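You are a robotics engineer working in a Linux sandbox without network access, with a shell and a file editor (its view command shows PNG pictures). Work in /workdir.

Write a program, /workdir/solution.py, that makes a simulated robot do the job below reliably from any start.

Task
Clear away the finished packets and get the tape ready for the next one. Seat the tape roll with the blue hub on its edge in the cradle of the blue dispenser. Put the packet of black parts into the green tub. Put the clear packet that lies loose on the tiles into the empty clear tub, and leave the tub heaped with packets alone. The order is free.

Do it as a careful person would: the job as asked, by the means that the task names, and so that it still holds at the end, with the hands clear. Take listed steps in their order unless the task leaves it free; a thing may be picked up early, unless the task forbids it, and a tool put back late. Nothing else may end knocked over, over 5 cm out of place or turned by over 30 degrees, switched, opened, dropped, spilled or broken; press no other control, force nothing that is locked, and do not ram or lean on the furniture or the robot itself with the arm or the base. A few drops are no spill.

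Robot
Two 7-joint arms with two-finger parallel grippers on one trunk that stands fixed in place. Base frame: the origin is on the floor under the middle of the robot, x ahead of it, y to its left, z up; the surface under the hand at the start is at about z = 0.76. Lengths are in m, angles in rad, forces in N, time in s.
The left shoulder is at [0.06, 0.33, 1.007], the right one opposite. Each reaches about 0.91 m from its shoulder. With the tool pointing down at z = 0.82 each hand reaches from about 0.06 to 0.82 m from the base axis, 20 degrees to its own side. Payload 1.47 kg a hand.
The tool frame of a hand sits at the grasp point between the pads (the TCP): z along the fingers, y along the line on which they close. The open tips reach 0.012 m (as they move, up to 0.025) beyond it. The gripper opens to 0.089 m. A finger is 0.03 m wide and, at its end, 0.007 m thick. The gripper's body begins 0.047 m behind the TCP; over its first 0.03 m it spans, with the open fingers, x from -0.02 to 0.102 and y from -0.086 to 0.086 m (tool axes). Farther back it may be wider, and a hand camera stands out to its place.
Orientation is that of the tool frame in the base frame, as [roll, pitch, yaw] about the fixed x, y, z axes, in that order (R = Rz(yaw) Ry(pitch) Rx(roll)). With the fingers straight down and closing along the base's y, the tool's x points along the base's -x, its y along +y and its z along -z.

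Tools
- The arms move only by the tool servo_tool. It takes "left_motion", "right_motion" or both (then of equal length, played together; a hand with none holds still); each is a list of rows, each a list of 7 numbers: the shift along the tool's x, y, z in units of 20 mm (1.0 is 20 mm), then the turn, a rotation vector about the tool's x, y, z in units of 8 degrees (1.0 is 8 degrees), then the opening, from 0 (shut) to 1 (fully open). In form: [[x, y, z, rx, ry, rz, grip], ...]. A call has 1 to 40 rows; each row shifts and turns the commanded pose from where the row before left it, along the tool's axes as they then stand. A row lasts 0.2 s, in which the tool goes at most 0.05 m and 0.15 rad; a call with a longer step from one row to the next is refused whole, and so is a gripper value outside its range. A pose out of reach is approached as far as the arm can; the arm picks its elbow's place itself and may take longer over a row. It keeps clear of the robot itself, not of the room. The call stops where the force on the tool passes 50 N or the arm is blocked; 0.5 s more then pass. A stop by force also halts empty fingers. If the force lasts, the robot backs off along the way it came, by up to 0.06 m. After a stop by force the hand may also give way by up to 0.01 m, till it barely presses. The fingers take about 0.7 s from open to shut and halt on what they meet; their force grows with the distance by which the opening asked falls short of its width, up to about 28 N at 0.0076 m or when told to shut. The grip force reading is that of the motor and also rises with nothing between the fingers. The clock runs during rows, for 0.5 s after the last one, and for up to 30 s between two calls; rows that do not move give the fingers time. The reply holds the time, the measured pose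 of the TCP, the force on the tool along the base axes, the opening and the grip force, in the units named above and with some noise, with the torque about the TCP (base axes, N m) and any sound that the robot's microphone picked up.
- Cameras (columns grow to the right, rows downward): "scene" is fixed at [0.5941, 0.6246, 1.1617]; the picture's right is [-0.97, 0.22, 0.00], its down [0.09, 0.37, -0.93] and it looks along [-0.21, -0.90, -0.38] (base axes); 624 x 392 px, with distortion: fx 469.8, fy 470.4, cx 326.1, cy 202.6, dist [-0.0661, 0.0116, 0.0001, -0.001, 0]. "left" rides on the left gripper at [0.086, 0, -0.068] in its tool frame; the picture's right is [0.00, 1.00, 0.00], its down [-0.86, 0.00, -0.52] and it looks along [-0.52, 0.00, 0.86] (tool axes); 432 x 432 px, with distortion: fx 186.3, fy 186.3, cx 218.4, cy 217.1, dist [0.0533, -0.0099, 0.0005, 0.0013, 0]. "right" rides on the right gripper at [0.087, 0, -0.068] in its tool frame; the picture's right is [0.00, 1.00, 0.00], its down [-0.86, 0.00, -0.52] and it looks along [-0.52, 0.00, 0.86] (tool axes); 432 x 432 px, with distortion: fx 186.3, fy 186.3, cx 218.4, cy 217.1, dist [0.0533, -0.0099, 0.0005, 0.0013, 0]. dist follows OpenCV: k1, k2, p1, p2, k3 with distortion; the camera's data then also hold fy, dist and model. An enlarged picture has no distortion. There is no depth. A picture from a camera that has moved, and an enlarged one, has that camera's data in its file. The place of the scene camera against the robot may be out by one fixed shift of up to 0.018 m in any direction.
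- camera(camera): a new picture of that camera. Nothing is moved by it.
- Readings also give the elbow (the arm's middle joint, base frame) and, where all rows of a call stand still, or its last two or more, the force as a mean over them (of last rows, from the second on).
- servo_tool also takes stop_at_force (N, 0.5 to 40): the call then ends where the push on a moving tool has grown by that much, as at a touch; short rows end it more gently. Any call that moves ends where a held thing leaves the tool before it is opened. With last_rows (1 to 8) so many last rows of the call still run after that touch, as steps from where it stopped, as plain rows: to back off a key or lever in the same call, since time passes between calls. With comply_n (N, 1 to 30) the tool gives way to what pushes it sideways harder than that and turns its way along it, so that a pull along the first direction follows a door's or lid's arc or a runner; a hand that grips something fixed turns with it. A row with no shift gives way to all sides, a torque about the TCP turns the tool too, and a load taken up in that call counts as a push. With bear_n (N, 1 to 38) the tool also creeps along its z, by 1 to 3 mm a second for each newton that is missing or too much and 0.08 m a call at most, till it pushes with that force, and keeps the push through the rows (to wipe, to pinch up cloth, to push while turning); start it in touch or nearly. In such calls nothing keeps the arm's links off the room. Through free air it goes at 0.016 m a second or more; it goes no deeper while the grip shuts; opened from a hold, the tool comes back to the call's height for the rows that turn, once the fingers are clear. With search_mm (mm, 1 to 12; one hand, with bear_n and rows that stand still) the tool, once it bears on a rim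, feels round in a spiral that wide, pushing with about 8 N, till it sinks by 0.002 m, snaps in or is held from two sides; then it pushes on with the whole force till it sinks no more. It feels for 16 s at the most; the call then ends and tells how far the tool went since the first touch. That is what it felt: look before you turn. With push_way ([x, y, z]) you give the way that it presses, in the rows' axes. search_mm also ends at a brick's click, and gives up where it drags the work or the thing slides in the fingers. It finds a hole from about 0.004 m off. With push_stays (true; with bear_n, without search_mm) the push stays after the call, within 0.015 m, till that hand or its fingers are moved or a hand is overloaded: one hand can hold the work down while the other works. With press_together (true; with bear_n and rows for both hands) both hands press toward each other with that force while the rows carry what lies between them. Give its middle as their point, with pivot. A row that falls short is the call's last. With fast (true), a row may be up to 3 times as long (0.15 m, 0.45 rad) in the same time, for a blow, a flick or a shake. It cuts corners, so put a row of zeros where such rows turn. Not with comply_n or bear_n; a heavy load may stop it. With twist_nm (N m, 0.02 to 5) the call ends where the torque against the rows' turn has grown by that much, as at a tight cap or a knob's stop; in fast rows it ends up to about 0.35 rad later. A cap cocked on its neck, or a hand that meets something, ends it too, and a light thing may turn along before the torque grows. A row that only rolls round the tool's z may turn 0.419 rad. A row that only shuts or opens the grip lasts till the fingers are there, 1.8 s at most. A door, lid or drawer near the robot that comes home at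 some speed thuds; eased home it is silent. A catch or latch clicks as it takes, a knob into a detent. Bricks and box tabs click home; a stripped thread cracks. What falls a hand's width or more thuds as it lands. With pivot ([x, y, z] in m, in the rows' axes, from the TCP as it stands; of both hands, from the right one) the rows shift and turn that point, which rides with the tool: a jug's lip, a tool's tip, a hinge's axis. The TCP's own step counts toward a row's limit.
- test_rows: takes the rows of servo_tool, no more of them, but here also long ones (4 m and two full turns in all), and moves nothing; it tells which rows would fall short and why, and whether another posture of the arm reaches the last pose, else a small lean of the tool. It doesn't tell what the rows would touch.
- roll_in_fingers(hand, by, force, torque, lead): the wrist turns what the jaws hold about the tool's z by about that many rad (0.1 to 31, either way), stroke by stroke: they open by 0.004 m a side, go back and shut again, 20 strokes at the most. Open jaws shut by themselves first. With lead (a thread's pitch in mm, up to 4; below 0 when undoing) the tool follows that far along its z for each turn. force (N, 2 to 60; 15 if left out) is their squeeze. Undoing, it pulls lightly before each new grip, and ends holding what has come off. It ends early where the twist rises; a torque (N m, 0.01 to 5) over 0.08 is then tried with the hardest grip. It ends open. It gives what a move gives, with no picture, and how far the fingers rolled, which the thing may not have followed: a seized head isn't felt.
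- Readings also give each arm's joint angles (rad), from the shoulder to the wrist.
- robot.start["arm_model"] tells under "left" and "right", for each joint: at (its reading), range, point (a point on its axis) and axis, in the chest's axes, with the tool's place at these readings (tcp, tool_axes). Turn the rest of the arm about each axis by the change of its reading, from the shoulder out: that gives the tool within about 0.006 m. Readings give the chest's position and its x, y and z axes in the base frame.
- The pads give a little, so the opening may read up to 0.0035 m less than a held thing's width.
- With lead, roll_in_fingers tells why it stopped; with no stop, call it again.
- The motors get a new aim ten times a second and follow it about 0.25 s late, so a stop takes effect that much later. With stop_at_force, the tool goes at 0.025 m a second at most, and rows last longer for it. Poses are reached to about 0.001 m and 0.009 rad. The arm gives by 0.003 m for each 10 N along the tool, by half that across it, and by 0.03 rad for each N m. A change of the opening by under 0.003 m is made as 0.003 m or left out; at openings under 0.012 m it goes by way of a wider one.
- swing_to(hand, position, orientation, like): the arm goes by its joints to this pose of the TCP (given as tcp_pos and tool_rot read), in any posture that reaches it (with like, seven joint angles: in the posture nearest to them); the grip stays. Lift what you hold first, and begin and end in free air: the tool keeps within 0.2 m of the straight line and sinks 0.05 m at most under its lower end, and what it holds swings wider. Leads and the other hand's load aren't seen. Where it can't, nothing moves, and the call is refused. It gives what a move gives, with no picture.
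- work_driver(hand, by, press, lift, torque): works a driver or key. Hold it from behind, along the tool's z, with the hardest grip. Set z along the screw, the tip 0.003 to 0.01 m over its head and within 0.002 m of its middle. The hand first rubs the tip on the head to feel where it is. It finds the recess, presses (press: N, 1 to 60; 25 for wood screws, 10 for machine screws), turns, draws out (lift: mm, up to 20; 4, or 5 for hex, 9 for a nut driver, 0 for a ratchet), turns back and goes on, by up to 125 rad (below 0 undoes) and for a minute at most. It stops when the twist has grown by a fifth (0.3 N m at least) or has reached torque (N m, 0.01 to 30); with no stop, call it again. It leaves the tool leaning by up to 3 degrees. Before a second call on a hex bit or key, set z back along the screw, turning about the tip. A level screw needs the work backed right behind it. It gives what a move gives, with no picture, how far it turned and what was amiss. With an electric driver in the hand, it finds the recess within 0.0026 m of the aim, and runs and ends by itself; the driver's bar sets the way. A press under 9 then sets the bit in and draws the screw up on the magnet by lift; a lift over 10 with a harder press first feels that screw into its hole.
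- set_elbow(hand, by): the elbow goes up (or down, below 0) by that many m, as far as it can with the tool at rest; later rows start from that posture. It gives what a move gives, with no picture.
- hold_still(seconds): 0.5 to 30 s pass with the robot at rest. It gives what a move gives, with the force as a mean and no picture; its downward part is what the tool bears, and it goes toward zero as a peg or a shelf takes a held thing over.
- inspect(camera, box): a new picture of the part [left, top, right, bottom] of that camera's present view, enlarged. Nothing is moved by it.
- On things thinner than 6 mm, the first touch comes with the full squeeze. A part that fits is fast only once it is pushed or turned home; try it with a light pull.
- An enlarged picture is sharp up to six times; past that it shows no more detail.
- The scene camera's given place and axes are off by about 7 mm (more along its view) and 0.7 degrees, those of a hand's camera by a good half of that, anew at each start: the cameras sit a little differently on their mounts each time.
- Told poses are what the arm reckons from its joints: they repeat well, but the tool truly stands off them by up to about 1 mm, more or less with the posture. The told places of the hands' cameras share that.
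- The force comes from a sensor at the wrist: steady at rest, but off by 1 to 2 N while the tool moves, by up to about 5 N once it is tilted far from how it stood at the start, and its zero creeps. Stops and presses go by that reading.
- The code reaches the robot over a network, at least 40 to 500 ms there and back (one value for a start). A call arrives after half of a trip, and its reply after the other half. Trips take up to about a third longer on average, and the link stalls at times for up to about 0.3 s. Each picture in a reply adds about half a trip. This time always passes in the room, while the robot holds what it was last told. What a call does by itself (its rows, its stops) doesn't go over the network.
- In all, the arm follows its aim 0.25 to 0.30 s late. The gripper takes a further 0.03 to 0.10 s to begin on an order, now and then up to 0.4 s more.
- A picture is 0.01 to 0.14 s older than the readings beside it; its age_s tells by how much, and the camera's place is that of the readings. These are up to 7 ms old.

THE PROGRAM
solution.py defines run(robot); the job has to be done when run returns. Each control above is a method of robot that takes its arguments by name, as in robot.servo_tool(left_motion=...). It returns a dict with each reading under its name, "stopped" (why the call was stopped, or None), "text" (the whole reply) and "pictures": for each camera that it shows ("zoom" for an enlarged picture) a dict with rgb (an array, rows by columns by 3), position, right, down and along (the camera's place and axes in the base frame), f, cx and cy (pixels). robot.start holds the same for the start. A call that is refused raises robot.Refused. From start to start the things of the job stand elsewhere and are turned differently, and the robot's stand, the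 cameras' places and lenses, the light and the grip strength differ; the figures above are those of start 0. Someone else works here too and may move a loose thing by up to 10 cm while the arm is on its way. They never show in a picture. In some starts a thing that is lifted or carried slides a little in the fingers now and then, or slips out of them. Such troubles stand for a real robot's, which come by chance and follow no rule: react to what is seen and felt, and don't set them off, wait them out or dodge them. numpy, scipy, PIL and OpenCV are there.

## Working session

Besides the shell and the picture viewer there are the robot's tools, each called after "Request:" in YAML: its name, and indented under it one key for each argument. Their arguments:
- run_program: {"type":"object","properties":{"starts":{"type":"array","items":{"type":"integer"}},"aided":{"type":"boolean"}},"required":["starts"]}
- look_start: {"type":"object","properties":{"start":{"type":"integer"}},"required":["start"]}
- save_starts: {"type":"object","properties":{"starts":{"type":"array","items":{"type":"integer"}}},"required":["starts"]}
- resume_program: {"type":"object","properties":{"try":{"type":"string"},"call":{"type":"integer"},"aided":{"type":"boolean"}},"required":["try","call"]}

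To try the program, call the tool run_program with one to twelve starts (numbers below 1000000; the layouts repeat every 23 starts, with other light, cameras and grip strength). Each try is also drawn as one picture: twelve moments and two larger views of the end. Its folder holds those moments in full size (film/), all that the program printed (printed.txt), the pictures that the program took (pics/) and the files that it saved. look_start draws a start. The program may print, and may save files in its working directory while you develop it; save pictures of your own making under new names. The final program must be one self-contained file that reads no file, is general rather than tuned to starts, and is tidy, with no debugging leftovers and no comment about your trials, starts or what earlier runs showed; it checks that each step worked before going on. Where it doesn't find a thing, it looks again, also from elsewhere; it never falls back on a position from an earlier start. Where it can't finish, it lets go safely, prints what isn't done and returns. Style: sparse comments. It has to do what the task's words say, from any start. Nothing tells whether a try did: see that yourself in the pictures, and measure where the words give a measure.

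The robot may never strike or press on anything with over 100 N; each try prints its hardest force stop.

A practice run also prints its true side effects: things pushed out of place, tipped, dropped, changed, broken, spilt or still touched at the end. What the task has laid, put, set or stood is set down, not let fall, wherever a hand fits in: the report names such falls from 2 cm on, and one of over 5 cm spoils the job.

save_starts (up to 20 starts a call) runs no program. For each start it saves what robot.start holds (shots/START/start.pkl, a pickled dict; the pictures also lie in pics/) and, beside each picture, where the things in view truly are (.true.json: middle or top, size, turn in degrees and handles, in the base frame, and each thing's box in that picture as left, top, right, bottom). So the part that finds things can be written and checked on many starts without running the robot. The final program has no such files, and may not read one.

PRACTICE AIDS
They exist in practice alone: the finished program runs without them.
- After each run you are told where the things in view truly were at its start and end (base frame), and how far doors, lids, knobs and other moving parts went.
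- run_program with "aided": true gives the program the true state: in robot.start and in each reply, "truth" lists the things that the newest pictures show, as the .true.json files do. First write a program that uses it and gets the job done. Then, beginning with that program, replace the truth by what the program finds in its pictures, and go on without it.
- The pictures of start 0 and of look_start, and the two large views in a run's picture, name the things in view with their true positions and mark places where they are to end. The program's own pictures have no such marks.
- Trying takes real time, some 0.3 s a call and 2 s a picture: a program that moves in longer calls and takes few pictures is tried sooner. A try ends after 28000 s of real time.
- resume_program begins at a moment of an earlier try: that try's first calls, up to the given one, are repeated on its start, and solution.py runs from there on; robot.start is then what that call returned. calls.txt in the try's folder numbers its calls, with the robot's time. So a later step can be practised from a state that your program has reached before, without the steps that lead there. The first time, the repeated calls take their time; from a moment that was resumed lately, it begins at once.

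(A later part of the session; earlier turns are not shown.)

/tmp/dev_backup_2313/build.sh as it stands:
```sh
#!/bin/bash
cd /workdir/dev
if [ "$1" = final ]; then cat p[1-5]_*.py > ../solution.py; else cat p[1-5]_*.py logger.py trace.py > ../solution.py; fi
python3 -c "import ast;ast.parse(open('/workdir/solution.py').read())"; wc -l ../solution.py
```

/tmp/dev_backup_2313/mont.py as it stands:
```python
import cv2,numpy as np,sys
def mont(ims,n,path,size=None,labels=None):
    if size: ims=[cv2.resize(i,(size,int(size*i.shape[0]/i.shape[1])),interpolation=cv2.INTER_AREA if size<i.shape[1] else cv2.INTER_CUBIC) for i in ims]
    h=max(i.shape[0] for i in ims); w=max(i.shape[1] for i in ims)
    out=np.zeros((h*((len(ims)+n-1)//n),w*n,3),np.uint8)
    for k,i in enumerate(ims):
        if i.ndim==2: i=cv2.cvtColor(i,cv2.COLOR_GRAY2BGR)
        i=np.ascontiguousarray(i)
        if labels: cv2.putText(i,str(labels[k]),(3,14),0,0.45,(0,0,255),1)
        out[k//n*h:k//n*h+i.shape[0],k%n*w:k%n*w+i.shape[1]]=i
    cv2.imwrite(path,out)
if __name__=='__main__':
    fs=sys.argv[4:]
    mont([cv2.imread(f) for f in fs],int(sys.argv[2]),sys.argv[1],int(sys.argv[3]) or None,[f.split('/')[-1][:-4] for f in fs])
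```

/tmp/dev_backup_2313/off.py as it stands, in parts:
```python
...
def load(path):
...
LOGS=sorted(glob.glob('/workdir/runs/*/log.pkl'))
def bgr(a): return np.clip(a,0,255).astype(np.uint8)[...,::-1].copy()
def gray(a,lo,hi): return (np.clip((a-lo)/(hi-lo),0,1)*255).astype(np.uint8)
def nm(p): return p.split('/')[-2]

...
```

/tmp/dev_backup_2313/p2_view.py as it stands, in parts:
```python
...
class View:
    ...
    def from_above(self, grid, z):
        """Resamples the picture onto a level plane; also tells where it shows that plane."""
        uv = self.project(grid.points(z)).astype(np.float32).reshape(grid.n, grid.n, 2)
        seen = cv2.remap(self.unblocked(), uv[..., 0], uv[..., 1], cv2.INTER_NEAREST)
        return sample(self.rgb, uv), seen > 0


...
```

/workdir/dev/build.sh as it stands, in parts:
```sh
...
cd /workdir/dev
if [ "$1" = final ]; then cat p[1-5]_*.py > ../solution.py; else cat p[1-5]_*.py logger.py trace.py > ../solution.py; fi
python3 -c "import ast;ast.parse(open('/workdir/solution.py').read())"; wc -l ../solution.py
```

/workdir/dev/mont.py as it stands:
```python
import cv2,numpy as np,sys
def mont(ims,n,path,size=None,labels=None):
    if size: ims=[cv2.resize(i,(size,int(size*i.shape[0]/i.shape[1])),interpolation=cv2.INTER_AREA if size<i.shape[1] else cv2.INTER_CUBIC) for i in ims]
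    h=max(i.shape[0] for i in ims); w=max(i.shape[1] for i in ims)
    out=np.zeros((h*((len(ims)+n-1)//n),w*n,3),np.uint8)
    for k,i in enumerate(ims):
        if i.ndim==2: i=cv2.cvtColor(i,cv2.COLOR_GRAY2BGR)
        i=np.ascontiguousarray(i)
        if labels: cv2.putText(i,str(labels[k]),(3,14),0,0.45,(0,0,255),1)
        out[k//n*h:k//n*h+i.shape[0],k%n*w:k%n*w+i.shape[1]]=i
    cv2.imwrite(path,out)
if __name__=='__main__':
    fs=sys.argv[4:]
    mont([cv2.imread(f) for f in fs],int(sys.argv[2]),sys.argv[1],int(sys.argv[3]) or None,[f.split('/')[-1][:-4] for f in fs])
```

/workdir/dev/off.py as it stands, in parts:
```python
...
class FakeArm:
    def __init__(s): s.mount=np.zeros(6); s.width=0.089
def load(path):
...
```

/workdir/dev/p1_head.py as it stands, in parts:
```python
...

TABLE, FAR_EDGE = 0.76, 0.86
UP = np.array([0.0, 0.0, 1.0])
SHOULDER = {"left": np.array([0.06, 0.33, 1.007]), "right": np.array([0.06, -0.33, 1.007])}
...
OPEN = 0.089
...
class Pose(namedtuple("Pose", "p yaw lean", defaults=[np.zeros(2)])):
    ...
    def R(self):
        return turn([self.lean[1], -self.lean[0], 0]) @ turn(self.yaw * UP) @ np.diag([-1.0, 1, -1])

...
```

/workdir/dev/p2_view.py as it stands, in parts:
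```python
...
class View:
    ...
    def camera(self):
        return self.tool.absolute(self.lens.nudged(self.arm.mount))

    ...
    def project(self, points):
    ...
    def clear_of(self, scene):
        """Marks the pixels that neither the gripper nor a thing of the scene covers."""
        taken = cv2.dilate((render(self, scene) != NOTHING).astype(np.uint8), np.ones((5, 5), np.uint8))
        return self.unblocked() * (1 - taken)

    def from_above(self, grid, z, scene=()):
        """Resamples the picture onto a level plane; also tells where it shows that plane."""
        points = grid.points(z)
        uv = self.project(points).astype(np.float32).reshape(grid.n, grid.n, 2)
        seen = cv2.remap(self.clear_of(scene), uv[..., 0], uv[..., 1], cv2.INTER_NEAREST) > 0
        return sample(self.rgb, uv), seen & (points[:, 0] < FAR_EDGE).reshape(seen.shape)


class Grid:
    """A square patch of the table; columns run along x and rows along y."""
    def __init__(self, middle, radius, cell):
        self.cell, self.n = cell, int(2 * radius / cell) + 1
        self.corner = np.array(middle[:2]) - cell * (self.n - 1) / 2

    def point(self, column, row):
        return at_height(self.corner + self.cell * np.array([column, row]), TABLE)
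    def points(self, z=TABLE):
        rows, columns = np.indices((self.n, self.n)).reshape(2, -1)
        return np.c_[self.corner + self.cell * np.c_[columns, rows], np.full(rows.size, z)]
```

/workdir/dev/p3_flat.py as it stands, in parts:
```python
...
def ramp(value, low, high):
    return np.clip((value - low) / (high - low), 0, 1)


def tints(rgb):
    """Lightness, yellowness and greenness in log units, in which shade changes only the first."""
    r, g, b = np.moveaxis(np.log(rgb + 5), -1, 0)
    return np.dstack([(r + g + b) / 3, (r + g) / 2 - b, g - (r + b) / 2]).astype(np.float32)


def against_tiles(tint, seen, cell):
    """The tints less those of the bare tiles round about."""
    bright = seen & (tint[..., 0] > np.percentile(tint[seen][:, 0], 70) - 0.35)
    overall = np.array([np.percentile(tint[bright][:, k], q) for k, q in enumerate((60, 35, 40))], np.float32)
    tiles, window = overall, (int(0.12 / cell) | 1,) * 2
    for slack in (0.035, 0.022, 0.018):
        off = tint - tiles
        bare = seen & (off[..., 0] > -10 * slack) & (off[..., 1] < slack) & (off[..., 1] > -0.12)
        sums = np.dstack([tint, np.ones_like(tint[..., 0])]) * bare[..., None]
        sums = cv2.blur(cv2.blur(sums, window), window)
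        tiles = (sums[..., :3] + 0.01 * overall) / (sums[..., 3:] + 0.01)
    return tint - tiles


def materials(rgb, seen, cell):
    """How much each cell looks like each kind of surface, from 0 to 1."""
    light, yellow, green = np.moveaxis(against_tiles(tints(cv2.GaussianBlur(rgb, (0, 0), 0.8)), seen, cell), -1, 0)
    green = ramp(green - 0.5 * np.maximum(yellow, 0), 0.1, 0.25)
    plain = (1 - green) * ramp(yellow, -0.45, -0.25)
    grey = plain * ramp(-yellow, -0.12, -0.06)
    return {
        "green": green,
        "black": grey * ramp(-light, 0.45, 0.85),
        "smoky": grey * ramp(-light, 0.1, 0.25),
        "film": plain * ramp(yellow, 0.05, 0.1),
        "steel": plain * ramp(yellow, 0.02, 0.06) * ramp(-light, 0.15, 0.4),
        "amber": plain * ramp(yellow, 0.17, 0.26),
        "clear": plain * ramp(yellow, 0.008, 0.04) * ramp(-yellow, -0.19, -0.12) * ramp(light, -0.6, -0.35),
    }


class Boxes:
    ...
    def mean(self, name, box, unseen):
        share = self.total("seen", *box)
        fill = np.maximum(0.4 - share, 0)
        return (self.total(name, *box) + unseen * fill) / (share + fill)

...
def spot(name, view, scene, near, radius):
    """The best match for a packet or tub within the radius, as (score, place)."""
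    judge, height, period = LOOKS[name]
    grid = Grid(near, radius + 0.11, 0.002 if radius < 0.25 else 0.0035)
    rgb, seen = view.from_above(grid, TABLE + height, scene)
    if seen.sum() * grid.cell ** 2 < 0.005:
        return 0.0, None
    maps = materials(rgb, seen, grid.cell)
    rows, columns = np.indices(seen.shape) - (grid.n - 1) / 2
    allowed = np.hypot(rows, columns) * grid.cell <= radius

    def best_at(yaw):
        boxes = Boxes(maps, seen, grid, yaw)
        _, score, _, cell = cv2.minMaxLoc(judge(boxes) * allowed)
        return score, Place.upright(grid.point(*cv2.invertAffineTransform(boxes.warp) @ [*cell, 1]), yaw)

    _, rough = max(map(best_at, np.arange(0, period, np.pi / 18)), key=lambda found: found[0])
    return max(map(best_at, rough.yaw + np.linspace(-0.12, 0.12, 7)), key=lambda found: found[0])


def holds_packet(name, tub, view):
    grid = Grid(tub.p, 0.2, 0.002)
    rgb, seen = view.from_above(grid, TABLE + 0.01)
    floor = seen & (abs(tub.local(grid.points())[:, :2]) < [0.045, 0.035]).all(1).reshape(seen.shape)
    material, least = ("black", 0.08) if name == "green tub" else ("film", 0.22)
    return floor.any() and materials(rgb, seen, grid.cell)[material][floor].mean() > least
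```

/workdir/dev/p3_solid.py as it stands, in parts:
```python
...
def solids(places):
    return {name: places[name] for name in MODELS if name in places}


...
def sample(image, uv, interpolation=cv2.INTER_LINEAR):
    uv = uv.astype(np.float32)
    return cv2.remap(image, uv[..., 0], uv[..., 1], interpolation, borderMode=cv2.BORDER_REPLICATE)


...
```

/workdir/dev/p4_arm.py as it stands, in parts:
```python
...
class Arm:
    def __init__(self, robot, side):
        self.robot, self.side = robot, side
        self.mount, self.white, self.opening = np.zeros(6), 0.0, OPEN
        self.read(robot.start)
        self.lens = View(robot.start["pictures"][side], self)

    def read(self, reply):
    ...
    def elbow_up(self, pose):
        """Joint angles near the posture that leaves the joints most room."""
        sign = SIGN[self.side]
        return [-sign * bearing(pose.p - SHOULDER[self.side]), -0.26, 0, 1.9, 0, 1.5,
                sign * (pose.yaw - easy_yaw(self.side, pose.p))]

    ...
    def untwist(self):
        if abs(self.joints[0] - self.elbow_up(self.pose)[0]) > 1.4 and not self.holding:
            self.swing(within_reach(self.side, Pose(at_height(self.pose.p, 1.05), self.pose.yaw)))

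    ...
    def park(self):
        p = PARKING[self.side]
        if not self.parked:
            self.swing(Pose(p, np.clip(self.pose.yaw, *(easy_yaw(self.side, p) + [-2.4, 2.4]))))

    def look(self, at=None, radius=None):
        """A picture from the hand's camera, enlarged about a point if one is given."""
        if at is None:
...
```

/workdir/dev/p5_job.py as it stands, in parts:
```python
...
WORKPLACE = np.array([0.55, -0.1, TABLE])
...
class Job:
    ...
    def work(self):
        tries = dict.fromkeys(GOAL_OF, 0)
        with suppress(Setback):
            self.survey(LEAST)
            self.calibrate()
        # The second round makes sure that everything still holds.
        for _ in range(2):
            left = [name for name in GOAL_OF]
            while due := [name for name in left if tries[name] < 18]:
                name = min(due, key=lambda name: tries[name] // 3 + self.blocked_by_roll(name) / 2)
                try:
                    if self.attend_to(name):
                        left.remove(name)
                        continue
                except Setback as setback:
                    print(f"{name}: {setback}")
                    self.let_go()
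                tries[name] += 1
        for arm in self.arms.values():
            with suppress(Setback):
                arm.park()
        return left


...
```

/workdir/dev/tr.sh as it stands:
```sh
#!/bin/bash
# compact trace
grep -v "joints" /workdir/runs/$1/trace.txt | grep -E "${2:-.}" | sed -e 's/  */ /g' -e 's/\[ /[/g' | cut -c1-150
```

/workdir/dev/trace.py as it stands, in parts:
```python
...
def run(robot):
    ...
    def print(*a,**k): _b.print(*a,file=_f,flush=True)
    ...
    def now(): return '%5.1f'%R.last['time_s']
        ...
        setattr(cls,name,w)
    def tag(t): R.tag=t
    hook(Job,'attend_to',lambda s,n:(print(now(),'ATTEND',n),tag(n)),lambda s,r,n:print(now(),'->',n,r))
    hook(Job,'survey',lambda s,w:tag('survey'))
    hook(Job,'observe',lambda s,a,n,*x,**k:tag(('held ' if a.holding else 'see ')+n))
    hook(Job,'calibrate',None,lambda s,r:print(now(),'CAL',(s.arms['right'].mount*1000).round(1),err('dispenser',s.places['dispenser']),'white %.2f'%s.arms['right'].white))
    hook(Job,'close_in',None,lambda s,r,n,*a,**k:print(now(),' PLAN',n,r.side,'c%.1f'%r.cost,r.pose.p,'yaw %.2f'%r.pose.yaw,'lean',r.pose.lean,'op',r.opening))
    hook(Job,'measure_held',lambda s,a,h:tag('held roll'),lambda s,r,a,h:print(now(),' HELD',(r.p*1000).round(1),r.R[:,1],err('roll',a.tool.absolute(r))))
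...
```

View /tmp/a.png

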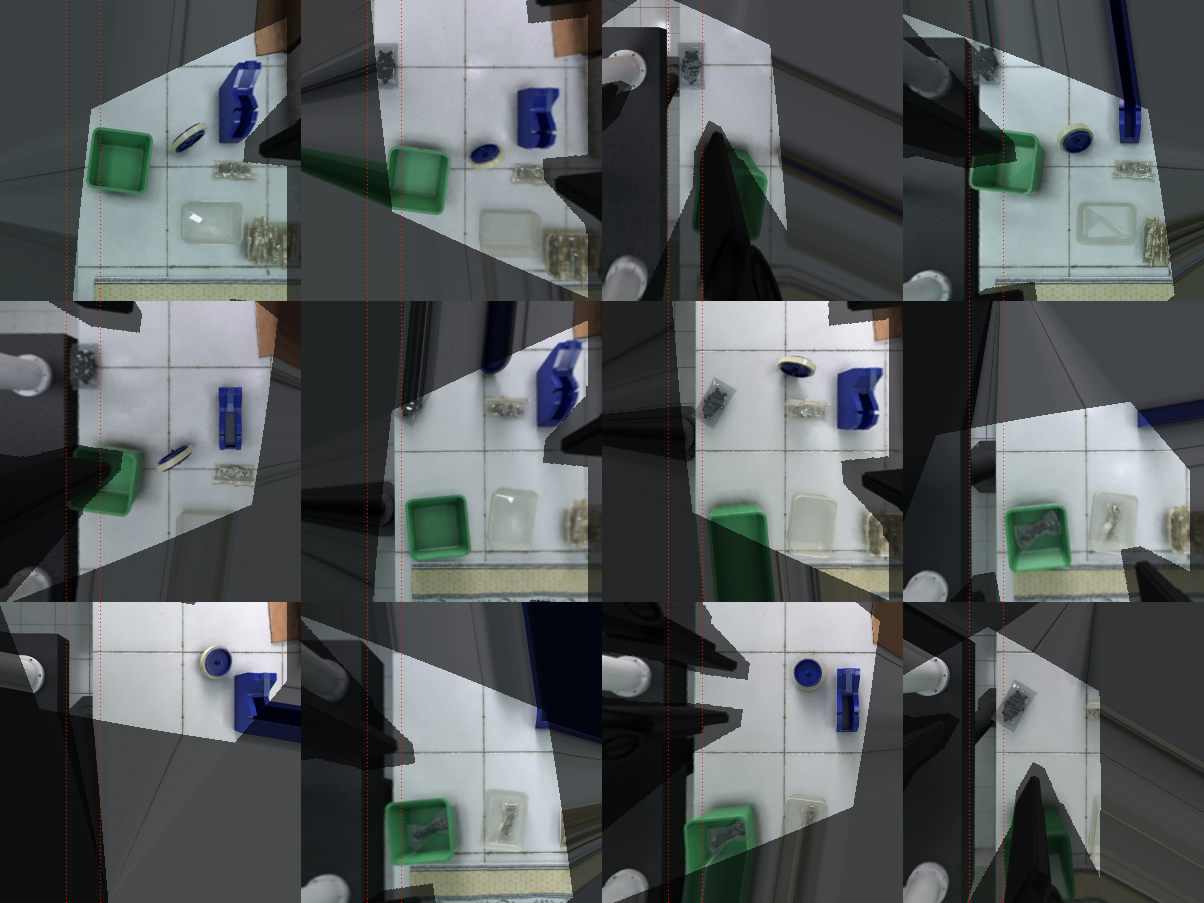

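```bash
cd /workdir/dev && python3 - <<'EOF'
def sub(f,a,b,n=1):
    s=open(f).read(); assert s.count(a)>=1,(f,a); open(f,'w').write(s.replace(a,b) if n==0 else s.replace(a,b,n))
sub('p2_view.py','''        return sample(self.rgb, uv), seen & (points[:, 0] < FAR_EDGE).reshape(seen.shape)
''','''        over_table = (points[:, 0] > self.arm.front) & (points[:, 0] < FAR_EDGE)
        return sample(self.rgb, uv), seen & over_table.reshape(seen.shape)
''')
sub('p3_flat.py','''def against_tiles(''','''def front_edge(view):
    """The x from which on the tiles begin; nearer by, the robot's dark stand could pass for a packet."""
    grid = Grid([STAND_EDGE + 0.07, view.camera.p[1]], 0.25, 0.004)
    rgb, seen = view.from_above(grid, TABLE)
    light = np.ma.median(np.ma.array(tints(rgb)[..., 0], mask=~seen), axis=0).filled(np.nan)
    x = grid.points()[:grid.n, 0]
    step = np.nan_to_num(np.convolve(light, [0.25] * 4 + [0] + [-0.25] * 4, "same")) * (abs(x - x.mean()) < 0.07)
    return x[step.argmax()] + 0.008 if step.max() > 0.15 else STAND_EDGE


def against_tiles(''')
sub('p1_head.py','TABLE, FAR_EDGE = 0.76, 0.86\n','TABLE, STAND_EDGE, FAR_EDGE = 0.76, 0.21, 0.86\n')
sub('p4_arm.py','self.mount, self.white, self.opening = np.zeros(6), 0.0, OPEN','self.mount, self.white, self.front, self.opening = np.zeros(6), 0.0, 0.0, OPEN')
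sub('p4_arm.py','''[-2.4, 2.4]))))
''','''[-2.4, 2.4]))))
        if not self.front:
            self.front = front_edge(self.look())
''')
sub('p4_arm.py','''        if abs(self.joints[0] - self.elbow_up(self.pose)[0]) > 1.4 and not self.holding:''','''        if not self.holding and abs(np.subtract(self.joints, self.elbow_up(self.pose))[[0, 1]]).max() > 1.4:''')
sub('p5_job.py','''                tries[name] += 1
''','''                tries[name] += 1
                if tries[name] % 3 == 0:
                    self.places.pop(name, None)
''')
sub('off.py','s.width=0.089','s.width=0.089; s.front=0.0')
sub('trace.py',"    def tag(t): R.tag=t\n","    def tag(t): R.tag=t\n    f1=g['front_edge']\n    def edge_(v):\n        x=f1(v); print(now(),' EDGE',v.arm.side,'%.3f'%x,'disp-.45: %.3f'%(T['dispenser'].p[0]-.45 if 'dispenser' in T else 0)); return x\n    g['front_edge']=edge_\n")
EOF
cat > /tmp/v.py <<'EOF'
exec(open('/workdir/dev/off.py').read())
for p in LOGS[-12:]:
    V=load(p); out=[]
    for v in V:
        if not v.zoom and v.camera.p[0]<0.55 and v.camera.p[0]>0.15: out.append('%.3f'%front_edge(v))
    print(nm(p),'%.2f'%(V[-1].T['dispenser'].p[0]-.45),' '.join(out[:22]))
V=load('/workdir/runs/017_start15/log.pkl')
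for v in V: v.arm.front=0.238
for k in (0,1,9,11,12,40,41):
    s,pl=spot('black packet',V[k],solids(V[k].T),WORKPLACE if k!=9 else [0.253,-0.351],0.5 if k!=9 else 0.15); print(k,round(s,2),pl.p,np.degrees(pl.yaw))
EOF
python3 /tmp/v.py
```

```text
016_start12 0.23 0.354 0.210 0.234 0.222 0.234 0.230 0.250 0.246 0.246 0.250
016_start14 0.28 0.290 0.282 0.222 0.238 0.270 0.294 0.234 0.246 0.226 0.210 0.210 0.210 0.222
016_start5 0.28 0.262 0.286 0.222 0.246 0.278 0.254 0.250 0.266 0.234 0.222 0.222 0.210
016_start8 0.28 0.286 0.290 0.226 0.222 0.242 0.270 0.258 0.274 0.238 0.286 0.222 0.210 0.286 0.286 0.286 0.222 0.210 0.222
017_start15 0.23 0.242 0.298 0.222 0.242 0.222 0.238 0.238 0.238 0.230 0.238 0.238 0.310 0.238 0.238 0.230 0.230 0.230 0.222 0.222 0.222 0.210 0.242
017_start16 0.28 0.286 0.286 0.222 0.282 0.210 0.210 0.242 0.258 0.226 0.286
017_start17 0.28 0.290 0.290 0.222 0.266 0.294 0.210 0.230 0.242 0.222 0.262 0.210 0.210 0.222
017_start18 0.23 0.242 0.242 0.238 0.238 0.242 0.210 0.234 0.242 0.222 0.210 0.210 0.238
017_start19 0.28 0.282 0.286 0.222 0.226 0.254 0.274 0.242 0.258 0.226 0.222
017_start20 0.28 0.286 0.286 0.222 0.222 0.290 0.210 0.226 0.234 0.222 0.314
017_start21 0.28 0.294 0.290 0.222 0.238 0.282 0.298 0.230 0.242 0.222 0.254 0.222 0.230 0.254 0.286 0.254
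017_start22 0.23 0.242 0.238 0.222 0.226 0.242 0.210 0.222 0.222 0.222 0.234 0.242 0.238 0.242 0.222 0.210 0.210 0.210 0.238
0 0.12 [0.352  0.0321 0.76  ] 7.708168819476719
1 0.7 [ 0.256  -0.3485  0.76  ] 90.0
9 0.65 [ 0.2662 -0.3619  0.76  ] -240.00000000000003
11 0.78 [ 0.267  -0.3444  0.76  ] 87.70816881947671
12 0.64 [ 0.27   -0.3485  0.76  ] 90.0
40 0.05 [0.6034 0.1067 0.76  ] -195.41633763895345
41 0.73 [ 0.2681 -0.3395  0.76  ] -262.29183118052333
```

```bash
cd /workdir/dev && cat > /tmp/v.py <<'EOF'
exec(open('/workdir/dev/off.py').read())
V=load('/workdir/runs/017_start15/log.pkl'); ims=[]
for v in V: v.arm.front=0.238
for k in (1,9,12,41):
    v=V[k]; g=Grid([0.265,-0.35],0.26,0.002); rgb,seen=v.from_above(g,TABLE+.012); m=materials(rgb,seen,g.cell)
    c=slice(70,190)
    for im in (bgr(rgb*(0.5+0.5*seen[...,None])),np.dstack([gray(m['black']*seen,0,1),gray(m['black']*seen,0,1),gray(m['smoky']*seen,0,1)])):
        ims.append(cv2.resize(im[c,c],None,fx=2.5,fy=2.5))
mont(ims,4,'/tmp/a.png')
EOF
python3 /tmp/v.py
```

```text
(no output)
```

View /tmp/a.png

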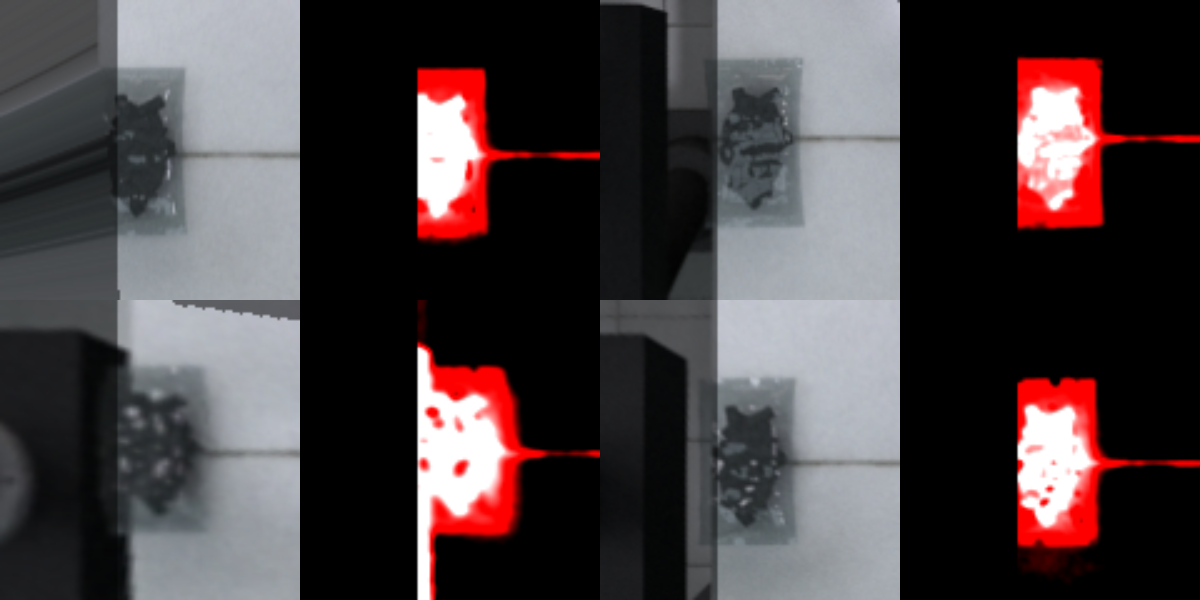

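```bash
cd /workdir/dev && python3 - <<'EOF'
def sub(f,a,b,n=1):
    s=open(f).read(); assert s.count(a)>=1,(f,a); open(f,'w').write(s.replace(a,b) if n==0 else s.replace(a,b,n))
sub('p2_view.py','''        points = grid.points(z)
        uv = self.project(points).astype(np.float32).reshape(grid.n, grid.n, 2)
        seen = cv2.remap(self.clear_of(scene), uv[..., 0], uv[..., 1], cv2.INTER_NEAREST) > 0
        over_table = (points[:, 0] > self.arm.front) & (points[:, 0] < FAR_EDGE)
        return sample(self.rgb, uv), seen & over_table.reshape(seen.shape)
''','''        uv = self.project(grid.points(z)).astype(np.float32).reshape(grid.n, grid.n, 2)
        seen = cv2.remap(self.clear_of(scene), uv[..., 0], uv[..., 1], cv2.INTER_NEAREST)
        return sample(self.rgb, uv), seen > 0
''')
sub('p2_view.py','''        self.corner = np.array(middle[:2]) - cell * (self.n - 1) / 2
''','''        self.corner = np.array(middle[:2]) - cell * (self.n - 1) / 2
        self.x = self.corner[0] + cell * np.arange(self.n)
''')
s=open('p3_flat.py').read()
a=s.index('def materials('); b=s.index('    grey = plain')
s=s[:a]+'''def materials(view, grid, z, scene=()):
    """How much each cell of a level plane looks like each kind of surface, from 0 to 1, and where it is seen."""
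    rgb, seen = view.from_above(grid, z, scene)
    over_table = seen & (grid.x > view.arm.front) & (grid.x < FAR_EDGE)
    if over_table.sum() * grid.cell ** 2 < 0.005:
        return None, seen
    tint = against_tiles(tints(cv2.GaussianBlur(rgb, (0, 0), 0.8)), over_table, grid.cell)
    light, yellow, green = np.moveaxis(tint, -1, 0)
    green = ramp(green - 0.5 * np.maximum(yellow, 0), 0.1, 0.25)
    plain = over_table * (1 - green) * ramp(yellow, -0.45, -0.25)
'''+s[b:]
s=s.replace('''ramp(light, -0.6, -0.35),
    }
''','''ramp(light, -0.6, -0.35),
    }, seen
''')
s=s.replace('''    rgb, seen = view.from_above(grid, TABLE + height, scene)
    if seen.sum() * grid.cell ** 2 < 0.005:
        return 0.0, None
    maps = materials(rgb, seen, grid.cell)
''','''    maps, seen = materials(view, grid, TABLE + height, scene)
    if maps is None:
        return 0.0, None
''')
s=s.replace('''    rgb, seen = view.from_above(grid, TABLE + 0.01)
    floor''','''    maps, seen = materials(view, grid, TABLE + 0.01)
    floor''').replace('materials(rgb, seen, grid.cell)[material][floor]','maps[material][floor]')
s=s.replace('''    x = grid.points()[:grid.n, 0]
    step = np.nan_to_num(np.convolve(light, [0.25] * 4 + [0] + [-0.25] * 4, "same")) * (abs(x - x.mean()) < 0.07)
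    return x[step.argmax()] + 0.008 if''','''    step = np.nan_to_num(np.convolve(light, [0.25] * 4 + [0] + [-0.25] * 4, "same")) * (abs(grid.x - grid.x.mean()) < 0.07)
    return grid.x[step.argmax()] + 0.008 if''')
open('p3_flat.py','w').write(s)
EOF
cat > /tmp/v.py <<'EOF'
exec(open('/workdir/dev/off.py').read())
V=load('/workdir/runs/017_start15/log.pkl')
for v in V: v.arm.front=0.238
for k in (0,1,9,11,12,40,41):
    s,pl=spot('black packet',V[k],solids(V[k].T),WORKPLACE if k!=9 else [0.253,-0.351],0.5 if k!=9 else 0.15); print(k,round(s,2),pl.p,np.degrees(pl.yaw))
EOF
python3 /tmp/v.py; ./build.sh
```

```text
0 0.12 [0.352  0.0321 0.76  ] 7.708168819476719
1 0.81 [ 0.2639 -0.3486  0.76  ] -257.7081688194767
9 0.97 [ 0.2712 -0.3563  0.76  ] -267.7081688194767
11 0.95 [ 0.2644 -0.3422  0.76  ] 77.70816881947671
12 0.86 [ 0.2704 -0.348   0.76  ] 87.70816881947671
40 0.05 [0.6034 0.1067 0.76  ] -195.41633763895345
41 1.03 [ 0.27   -0.3415  0.76  ] 90.0
1317 ../solution.py
```

Request:
run_program:
  starts: [15,38,28,4,6,7,9,10]
  aided: true

```text
start 15: the program ran to its end; ended at 183 s after 116 calls; force stops 0; side effects: none; picture: runs/018_start15/film.png
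truly, at the start (base frame, m): tape roll middle [0.539, -0.106, 0.806], turned 151.0 degrees; tape dispenser cradle top [0.68, -0.17, 0.772], turned -90.0 degrees; sleeve packet middle [0.265, -0.35, 0.774], turned -1.0 degrees; green tub middle [0.357, -0.046, 0.787], turned 8.0 degrees; clear tab packet middle [0.692, -0.037, 0.769], turned 3.0 degrees; clear five-packet tub middle [0.616, 0.117, 0.775], turned -89.0 degrees; brown tab packet middle [0.737, 0.165, 0.795], turned -83.0 degrees; brown tab packet middle [0.745, 0.173, 0.77], turned 91.0 degrees; brown tab packet middle [0.756, 0.172, 0.782], turned -87.0 degrees; brown tab packet middle [0.798, 0.197, 0.791], turned -82.0 degrees; clear eight-packet tub middle [0.798, 0.174, 0.775], turned -89.0 degrees; brown tab packet middle [0.801, 0.174, 0.77], turned -89.0 degrees
truly, at the end (base frame, m): tape roll middle [0.68, -0.171, 0.817], turned 90.0 degrees; tape dispenser cradle top [0.68, -0.17, 0.772], turned -90.0 degrees; sleeve packet middle [0.355, -0.046, 0.778]; green tub middle [0.357, -0.046, 0.787], turned 8.0 degrees; clear tab packet middle [0.612, 0.111, 0.775]; clear five-packet tub middle [0.616, 0.117, 0.775], turned -89.0 degrees
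truly, parts that move: carton flap turns from 0 (shut) to 80 (open) degrees: -0.1 at the start, -0.1 to -0.1 on the way, -0.1 at the end; left goods cupboard door turns from 0 (shut) to 100 (open) degrees: 0 at the start, 0 to 0 on the way, 0 at the end
 83.4 MOVED clear packet [ 0.692 -0.037  0.76 ] [ 0.655 -0.024  0.76 ] at see clear packet
 85.1 MOVED clear packet [ 0.644 -0.02   0.76 ] [ 0.602 -0.004  0.76 ] at see clear packet
182.7 Done: both packets are in their tubs and the roll is seated.
182.7 END cpu 15

start 38: the program ran to its end; ended at 206 s after 124 calls; force stops 0; side effects: none; picture: runs/018_start38/film.png
truly, at the start (base frame, m): tape roll middle [0.539, -0.106, 0.806], turned 151.0 degrees; tape dispenser cradle top [0.68, -0.17, 0.772], turned -90.0 degrees; sleeve packet middle [0.265, -0.35, 0.774], turned -1.0 degrees; green tub middle [0.357, -0.046, 0.787], turned 8.0 degrees; clear tab packet middle [0.692, -0.037, 0.769], turned 3.0 degrees; clear five-packet tub middle [0.616, 0.117, 0.775], turned -89.0 degrees; brown tab packet middle [0.737, 0.165, 0.795], turned -83.0 degrees; tape strip middle [0.68, -0.252, 0.836], turned -90.0 degrees; brown tab packet middle [0.745, 0.173, 0.77], turned 91.0 degrees; brown tab packet middle [0.756, 0.172, 0.782], turned -87.0 degrees; blue tape dispenser middle [0.68, -0.202, 0.798], turned -90.0 degrees; brown tab packet middle [0.798, 0.197, 0.791], turned -82.0 degrees
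truly, at the end (base frame, m): tape roll middle [0.68, -0.17, 0.818], turned 90.0 degrees; tape dispenser cradle top [0.68, -0.17, 0.772], turned -90.0 degrees; sleeve packet middle [0.361, -0.045, 0.778]; green tub middle [0.357, -0.046, 0.787], turned 8.0 degrees; clear tab packet middle [0.616, 0.113, 0.771]; clear five-packet tub middle [0.616, 0.117, 0.775], turned -89.0 degrees
truly, parts that move: carton flap turns from 0 (shut) to 80 (open) degrees: -0.1 at the start, -0.1 to -0.1 on the way, -0.1 at the end
 40.0 MOVED black packet [ 0.271 -0.356  0.76 ] [ 0.311 -0.394  0.76 ] at see black packet
 41.8 black packet: the black packet has moved
205.4 Done: both packets are in their tubs and the roll is seated.
205.4 END cpu 16

start 28: the program ran to its end; ended at 191 s after 115 calls; force stops 0; side effects: none; picture: runs/018_start28/film.png
truly, at the start (base frame, m): tape roll middle [0.639, -0.393, 0.806], turned -43.0 degrees; tape dispenser cradle top [0.73, -0.22, 0.772], turned -90.0 degrees; sleeve packet middle [0.422, -0.226, 0.774], turned -139.0 degrees; green tub middle [0.37, 0.078, 0.787], turned 80.0 degrees; clear tab packet middle [0.757, -0.086, 0.769], turned -54.0 degrees; clear five-packet tub middle [0.589, 0.095, 0.775], turned 129.0 degrees; tape strip middle [0.73, -0.302, 0.836], turned -90.0 degrees; blue tape dispenser middle [0.73, -0.252, 0.798], turned -90.0 degrees
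truly, at the end (base frame, m): tape roll middle [0.73, -0.219, 0.818], turned -90.0 degrees; tape dispenser cradle top [0.73, -0.22, 0.772], turned -90.0 degrees; sleeve packet middle [0.37, 0.077, 0.779]; green tub middle [0.37, 0.078, 0.787], turned 80.0 degrees; clear tab packet middle [0.59, 0.097, 0.772]; clear five-packet tub middle [0.587, 0.096, 0.775], turned 129.0 degrees
truly, parts that move: carton flap turns from 0 (shut) to 80 (open) degrees: -0.1 at the start, -0.1 to -0.1 on the way, -0.1 at the end; top left drawer slides from 0 (shut) to 380 (open) mm: 0 at the start, 0 to 0 on the way, 0 at the end
190.8 Done: both packets are in their tubs and the roll is seated.
190.8 END cpu 14

start 4: the program ran to its end; ended at 184 s after 113 calls; force stops 0; side effects: none; picture: runs/018_start4/film.png
truly, at the start (base frame, m): tape roll middle [0.59, -0.203, 0.806], turned 58.0 degrees; tape dispenser cradle top [0.68, -0.17, 0.772], turned -90.0 degrees; sleeve packet middle [0.38, -0.289, 0.774], turned -40.0 degrees; green tub middle [0.377, -0.003, 0.787], turned -98.0 degrees; clear tab packet middle [0.56, -0.053, 0.769], turned 166.0 degrees; clear five-packet tub middle [0.567, 0.128, 0.775], turned -169.0 degrees; tape strip middle [0.68, -0.252, 0.836], turned -90.0 degrees; blue tape dispenser middle [0.68, -0.202, 0.798], turned -90.0 degrees
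truly, at the end (base frame, m): tape roll middle [0.68, -0.171, 0.817], turned 90.0 degrees; tape dispenser cradle top [0.68, -0.17, 0.772], turned -90.0 degrees; sleeve packet middle [0.379, 0.001, 0.779]; green tub middle [0.377, -0.003, 0.787], turned -98.0 degrees; clear tab packet middle [0.572, 0.13, 0.772]; clear five-packet tub middle [0.568, 0.128, 0.775], turned -169.0 degrees
truly, parts that move: carton flap turns from 0 (shut) to 80 (open) degrees: -0.1 at the start, -0.1 to -0.1 on the way, -0.1 at the end
183.5 Done: both packets are in their tubs and the roll is seated.
183.5 END cpu 14

start 6: the program ran to its end; ended at 211 s after 130 calls; force stops 0; side effects: none; picture: runs/018_start6/film.png
truly, at the start (base frame, m): tape roll middle [0.654, -0.184, 0.806], turned 86.0 degrees; tape dispenser cradle top [0.73, -0.22, 0.772], turned -90.0 degrees; sleeve packet middle [0.39, -0.255, 0.774], turned 68.0 degrees; green tub middle [0.43, 0.05, 0.787], turned 107.0 degrees; clear tab packet middle [0.614, -0.055, 0.769], turned -110.0 degrees; clear five-packet tub middle [0.64, 0.127, 0.775], turned 123.0 degrees; tape strip middle [0.73, -0.302, 0.836], turned -90.0 degrees; blue tape dispenser middle [0.73, -0.252, 0.798], turned -90.0 degrees
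truly, at the end (base frame, m): tape roll middle [0.73, -0.22, 0.818], turned 90.0 degrees; tape dispenser cradle top [0.73, -0.22, 0.772], turned -90.0 degrees; sleeve packet middle [0.431, 0.05, 0.778]; green tub middle [0.43, 0.05, 0.787], turned 107.0 degrees; clear tab packet middle [0.636, 0.132, 0.773]; clear five-packet tub middle [0.64, 0.127, 0.775], turned 123.0 degrees
truly, parts that move: carton flap turns from 0 (shut) to 80 (open) degrees: -0.1 at the start, -0.1 to -0.1 on the way, -0.1 at the end; top left drawer slides from 0 (shut) to 380 (open) mm: 0 at the start, 0 to 0 on the way, 0 at the end
 83.8 MOVED clear packet [ 0.614 -0.055  0.76 ] [ 0.662 -0.04   0.76 ] at see clear packet
 85.6 MOVED clear packet [ 0.662 -0.04   0.76 ] [ 0.701 -0.028  0.76 ] at see clear packet
 85.6 clear packet: the clear packet is not where it was
211.2 Done: both packets are in their tubs and the roll is seated.
211.2 END cpu 15

start 7: the program ran to its end; ended at 203 s after 113 calls; force stops 0; side effects: none; picture: runs/018_start7/film.png
truly, at the start (base frame, m): tape roll middle [0.603, -0.129, 0.806], turned 114.0 degrees; tape dispenser cradle top [0.73, -0.12, 0.772], turned -90.0 degrees; sleeve packet middle [0.365, -0.066, 0.774], turned 43.0 degrees; green tub middle [0.381, 0.207, 0.787], turned -109.0 degrees; clear tab packet middle [0.681, 0.017, 0.769], turned 75.0 degrees; clear five-packet tub middle [0.561, 0.149, 0.775], turned 2.0 degrees
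truly, at the end (base frame, m): tape roll middle [0.731, -0.121, 0.817], turned 90.0 degrees; tape dispenser cradle top [0.73, -0.12, 0.772], turned -90.0 degrees; sleeve packet middle [0.383, 0.21, 0.779]; green tub middle [0.381, 0.207, 0.787], turned -109.0 degrees; clear tab packet middle [0.561, 0.15, 0.773]; clear five-packet tub middle [0.562, 0.149, 0.775], turned 2.0 degrees
truly, parts that move: carton flap turns from 0 (shut) to 80 (open) degrees: -0.1 at the start, -0.1 to -0.1 on the way, -0.1 at the end
202.6 Done: both packets are in their tubs and the roll is seated.
202.6 END cpu 14

start 9: the program ran to its end; ended at 185 s after 110 calls; force stops 0; side effects: none; picture: runs/018_start9/film.png
truly, at the start (base frame, m): tape roll middle [0.591, -0.445, 0.806], turned -1.0 degrees; tape dispenser cradle top [0.73, -0.22, 0.772], turned -90.0 degrees; sleeve packet middle [0.422, -0.313, 0.774], turned 53.0 degrees; green tub middle [0.422, 0.112, 0.787], turned 84.0 degrees; clear tab packet middle [0.601, -0.105, 0.769], turned -105.0 degrees; clear five-packet tub middle [0.632, 0.111, 0.775], turned 29.0 degrees; tape strip middle [0.73, -0.302, 0.836], turned -90.0 degrees; blue tape dispenser middle [0.73, -0.252, 0.798], turned -90.0 degrees
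truly, at the end (base frame, m): tape roll middle [0.73, -0.219, 0.818], turned -90.0 degrees; tape dispenser cradle top [0.73, -0.22, 0.772], turned -90.0 degrees; sleeve packet middle [0.422, 0.109, 0.778]; green tub middle [0.422, 0.112, 0.787], turned 84.0 degrees; clear tab packet middle [0.624, 0.106, 0.773]; clear five-packet tub middle [0.632, 0.111, 0.775], turned 29.0 degrees
truly, parts that move: carton flap turns from 0 (shut) to 80 (open) degrees: -0.1 at the start, -0.1 to -0.1 on the way, -0.1 at the end; top left drawer slides from 0 (shut) to 380 (open) mm: 0 at the start, 0 to 0 on the way, 0 at the end
184.8 Done: both packets are in their tubs and the roll is seated.
184.8 END cpu 14

start 10: the program ran to its end; ended at 173 s after 105 calls; force stops 0; side effects: none; picture: runs/018_start10/film.png
truly, at the start (base frame, m): tape roll middle [0.632, -0.331, 0.806], turned -15.0 degrees; tape dispenser cradle top [0.73, -0.22, 0.772], turned -90.0 degrees; sleeve packet middle [0.458, -0.285, 0.774], turned 22.0 degrees; green tub middle [0.36, -0.016, 0.787], turned -70.0 degrees; clear tab packet middle [0.738, -0.078, 0.769], turned 135.0 degrees; clear five-packet tub middle [0.563, 0.005, 0.775], turned 147.0 degrees; tape strip middle [0.73, -0.302, 0.836], turned -90.0 degrees
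truly, at the end (base frame, m): tape roll middle [0.732, -0.22, 0.818], turned -90.0 degrees; tape dispenser cradle top [0.73, -0.22, 0.772], turned -90.0 degrees; sleeve packet middle [0.361, -0.017, 0.779]; green tub middle [0.36, -0.016, 0.787], turned -70.0 degrees; clear tab packet middle [0.567, 0.005, 0.771]; clear five-packet tub middle [0.562, 0.004, 0.775], turned 147.0 degrees
truly, parts that move: carton flap turns from 0 (shut) to 80 (open) degrees: -0.1 at the start, -0.1 to -0.1 on the way, -0.1 at the end; top left drawer slides from 0 (shut) to 380 (open) mm: 0 at the start, 0 to 0 on the way, 0 at the end
172.6 Done: both packets are in their tubs and the roll is seated.
172.6 END cpu 14
```

```bash
cd /workdir/dev; grep -h EDGE ../runs/018*/trace.txt | awk '{printf "%s %s/%s; ", $3,$4,$6}'; echo; ./tr.sh 018_start15 | awk '$1>76 && $1<112'; echo; ./tr.sh 018_start6 | awk '$1>78 && $1<125'; echo; grep -c HELD ../runs/01[5-8]*/trace.txt | tr '\n' ' ' | sed 's#../runs/##g; s#/trace.txt##g'; echo; grep -h "SHORT" ../runs/018*/trace.txt | awk '{for(i=1;i<=NF;i++) if($i=="e" && $(i+1)>0.006) print}' | cut -c1-170
```

```text
right 0.286/0.280; left 0.294/0.280; right 0.238/0.230; left 0.238/0.230; right 0.290/0.280; left 0.290/0.280; right 0.238/0.230; left 0.242/0.230; right 0.234/0.230; left 0.238/0.230; right 0.286/0.280; left 0.286/0.280; right 0.286/0.280; left 0.290/0.280; right 0.282/0.280; left 0.286/0.280; 
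 77.1 find clear tub l z0.96 #17 0.95 [0.615 0.118 0.76 ] 0 err [-1.5 0.5 0. ] -1
 81.5 find clear packet l z0.95 #18 0.62 [0.692 -0.039 0.76 ] 5 err [-0.4 -2.1 0. ] 2
 83.4 PRINT MOVED clear packet [0.692 -0.037 0.76 ] [0.655 -0.024 0.76 ] at see clear packet
 83.4 find clear packet l z0.85 #19 0.57 [0.651 -0.023 0.76 ] 2 err [6.8 -3.1 0. ] -1
 85.1 PRINT MOVED clear packet [0.644 -0.02 0.76 ] [0.602 -0.004 0.76 ] at see clear packet
 86.2 find clear packet l z0.95 #20 0.35 [0.603 -0.005 0.76 ] 0 err [0.9 -0.8 0. ] -3
 88.5 find clear packet l z0.95 #21 0.53 [0.603 -0.007 0.76 ] 0 err [0.8 -2.8 0. ] -3
 90.2 find clear packet l z0.85 #22 0.60 [0.607 -0.007 0.76 ] 2 err [4.8 -2.9 0. ] -1
 90.2 PLAN clear packet left c0.8 [0.607 -0.007 0.786] yaw 3.18 lean [0. 0.] op 0.056
 95.2 FEEL short by -0.7 z 0.7858 [0.6, 0.3, 1.2]
 95.2 find clear packet l z0.79 #23 0.55 [0.611 -0.008 0.76 ] 8 err [-7.4 7.9 0. ] 2
 98.1 JAWS 0.000 w 0.0032
101.8 find clear tub l z0.92 #24 0.76 [0.615 0.116 0.76 ] 0 err [-1.5 -1.5 0. ] -1
103.4 find clear tub l z0.86 #25 0.66 [0.615 0.116 0.76 ] 0 err [-1.5 -1.5 0. ] -1
103.4 PLAN clear tub left c0.0 [0.615 0.116 0.786] yaw 3.14 lean [0. 0.] op 0.03
107.9 FEEL short by 21.7 z 0.7932 [-0.1, 0.2, 1.4]
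110.2 JAWS 0.025 w 0.0248

 79.8 find clear packet l z0.95 #18 0.52 [0.612 -0.061 0.76 ] 70 err [6.8 0.2 0. ] 0
 82.2 find clear packet l z0.85 #19 0.66 [0.614 -0.062 0.76 ] 70 err [6.8 2.2 0. ] 0
 82.2 PLAN clear packet left c0.1 [0.614 -0.062 0.786] yaw 1.22 lean [0. 0.] op 0.089
 83.8 PRINT MOVED clear packet [0.614 -0.055 0.76 ] [0.662 -0.04 0.76 ] at see clear packet
 85.6 PRINT MOVED clear packet [0.662 -0.04 0.76 ] [0.701 -0.028 0.76 ] at see clear packet
 85.6 FEEL short by 0.2 z 0.7867 [0.0, -0.5, 0.2]
 85.6 find clear packet l z0.79 #20 0.32 [0.687 -0.043 0.76 ] 78 err [19.4 -6.4 0. ] 11
 85.6 PRINT clear packet: the clear packet is not where it was
 87.7 ATTEND clear packet
 90.9 find clear tub l z0.96 #21 0.90 [0.638 0.123 0.76 ] 32 err [4.4 2.3 0. ] -1
 95.3 SWING left [0.58 0.08 1.061] yaw 3.00 [0.424, 0.36, 0.033, 1.306, -0.012, 1.475, 0.316]
 98.4 SWING left [0.3 0.58 1.08] yaw 3.00 [-0.651, -0.45, -0.12, 2.145, -0.051, 1.443, -0.892]
101.2 SWING right [0.599 -0.251 1.06 ] yaw -3.00 [0.145, 0.232, 0.002, 1.485, -0.003, 1.422, 0.005]
101.2 find clear packet l z1.06 #23 0.62 [0.705 -0.035 0.76 ] 68 err [4.8 6.7 0. ] 1
101.2 find clear packet r z1.06 #23 0.53 [0.7 -0.029 0.76 ] 68 err [1.4 -0.4 0. ] 1
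105.0 find clear packet r z0.95 #24 0.62 [0.7 -0.031 0.76 ] 68 err [2.9 0.6 0. ] 1
107.4 find clear packet r z0.85 #25 0.78 [0.7 -0.031 0.76 ] 65 err [2.9 0.6 0. ] -2
107.4 PLAN clear packet right c0.4 [0.7 -0.031 0.786] yaw -2.00 lean [0. 0.] op 0.089
112.4 FEEL short by -1.2 z 0.7853 [0.2, 0.2, 0.3]
112.4 find clear packet r z0.79 #26 0.83 [0.702 -0.027 0.76 ] 62 err [-1.1 1. 0. ] -5
114.8 JAWS 0.000 w 0.0035
118.5 find clear tub r z0.92 #27 0.64 [0.637 0.127 0.76 ] 30 err [2.2 -1.6 0. ] -3
120.0 find clear tub r z0.86 #28 0.61 [0.638 0.125 0.76 ] 32 err [2.2 0.4 0. ] -1
120.0 PLAN clear tub right c0.2 [0.636 0.124 0.788] yaw -2.58 lean [0.101 0.064] op 0.03
124.8 FEEL short by 20.2 z 0.7933 [-0.1, 0.3, 1.6]

015_start1:1 015_start3:1 016_start12:1 016_start14:1 016_start5:1 016_start8:3 017_start15:1 017_start16:1 017_start17:1 017_start18:1 017_start19:1 017_start20:1 017_start21:1 017_start22:1 018_start10:1 018_start15:1 018_start28:1 018_start38:1 018_start4:1 018_start6:1 018_start7:1 018_start9:1 
```

```bash
cd /workdir/dev && cat > stats.py <<'EOF'
import re,sys,glob,numpy as np
from collections import defaultdict
R=defaultdict(list)
for f in sorted(sum((glob.glob(f'/workdir/runs/{p}*/trace.txt') for p in sys.argv[1:]),[])):
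    for l in open(f):
        m=re.match(r'\s*([\d.]+)\s+find (.*) ([lr]) z([\d.]+) #(\d+) ([-\d.]+) .*err \[(.*)\] (\S+)',l)
        if m:
            e=np.array(m[7].split(),float); z=float(m[4])
            R[(m[2],'survey' if z>1 else 'high' if z>.9 else 'low' if z>.82 else 'at')].append((float(m[6]),np.hypot(*e[:2]),abs(float(m[8])),f.split('/')[-2]+'#'+m[5]+m[3]))
for k in sorted(R):
    good=[r for r in R[k] if r[1]<30]; bad=[r for r in R[k] if r[1]>=30 and r[0]>0.28]
    a=np.array([r[:3] for r in good])
    if len(a): print(k,len(a),'score',np.percentile(a[:,0],[0,10,50]).round(2),min(good)[3],'mm',np.percentile(a[:,1],[50,100]).round(1),max(good,key=lambda r:r[1])[3],'deg',np.percentile(a[:,2],[50,100]).round(),'BAD',[(r[3],r[0]) for r in sorted(bad)[::-1][:4]])
EOF
python3 stats.py 016 017_start1[6-9] 017_start2 018
```

```text
('black packet', 'at') 21 score [0.44 0.83 1.  ] 017_start22#11r mm [ 4.7 10.7] 017_start22#11r deg [ 2. 17.] BAD []
('black packet', 'high') 24 score [0.93 0.98 1.06] 016_start8#11r mm [3.5 6.3] 018_start9#11r deg [1. 6.] BAD []
('black packet', 'low') 22 score [0.87 1.01 1.1 ] 016_start8#12r mm [ 2.9 16.8] 016_start5#12r deg [1. 6.] BAD []
('black packet', 'survey') 33 score [0.43 0.72 1.  ] 018_start9#5l mm [ 7.2 29.3] 018_start9#5l deg [ 1. 25.] BAD [('017_start20#3l', 0.65), ('016_start8#2l', 0.62)]
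('clear packet', 'at') 21 score [0.32 0.7  0.83] 018_start6#20l mm [ 3.  20.4] 018_start6#20l deg [ 2. 11.] BAD []
('clear packet', 'high') 24 score [0.35 0.52 0.66] 018_start15#20l mm [2.9 9.4] 016_start12#16l deg [1. 5.] BAD []
('clear packet', 'low') 22 score [0.57 0.66 0.77] 018_start15#19l mm [2.9 7.8] 017_start20#17l deg [1. 7.] BAD []
('clear packet', 'survey') 41 score [0.24 0.53 0.68] 018_start28#5l mm [ 6.2 23.5] 018_start28#5l deg [ 2. 31.] BAD []
('clear tub', 'high') 78 score [0.61 0.73 0.87] 018_start10#21r mm [2.8 8.1] 017_start20#19l deg [1. 6.] BAD []
('clear tub', 'low') 19 score [0.57 0.59 0.64] 017_start19#20l mm [2.1 6.5] 017_start20#20l deg [1. 7.] BAD []
('clear tub', 'survey') 38 score [0.46 0.55 0.72] 017_start16#3r mm [ 6.1 22.5] 017_start17#4r deg [ 1. 88.] BAD []
('dispenser', 'high') 173 score [0.42 0.5  0.89] 018_start7#8r mm [2.1 9.3] 018_start15#7r deg [0. 1.] BAD []
('dispenser', 'survey') 35 score [0.08 0.44 0.61] 018_start4#3l mm [ 4.7 18.2] 018_start6#3r deg [ 0. 58.] BAD [('016_start14#1r', 0.53), ('018_start10#3l', 0.4)]
('green tub', 'high') 78 score [0.7  0.76 0.9 ] 016_start5#17r mm [1.  3.5] 016_start12#14r deg [0. 3.] BAD []
('green tub', 'low') 19 score [0.58 0.59 0.61] 018_start10#15r mm [1. 3.] 016_start8#15r deg [0. 1.] BAD []
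('green tub', 'survey') 35 score [0.39 0.46 0.78] 017_start21#3r mm [ 5.4 26.5] 017_start17#4r deg [ 1. 10.] BAD [('017_start20#3r', 0.32), ('018_start7#5r', 0.32), ('016_start14#3r', 0.31)]
('roll', 'high') 113 score [0.78 0.84 0.92] 017_start18#3r mm [1.1 7.6] 018_start15#5r deg [ 0. 90.] BAD []
('roll', 'low') 27 score [0.85 0.88 0.93] 016_start8#48r mm [1.1 2.4] 016_start8#38r deg [ 0. 81.] BAD []
('roll', 'survey') 45 score [0.14 0.4  0.55] 018_start28#4l mm [ 6.2 26.8] 018_start6#4r deg [ 1. 89.] BAD [('018_start10#4l', 0.56), ('017_start21#2l', 0.35)]
```

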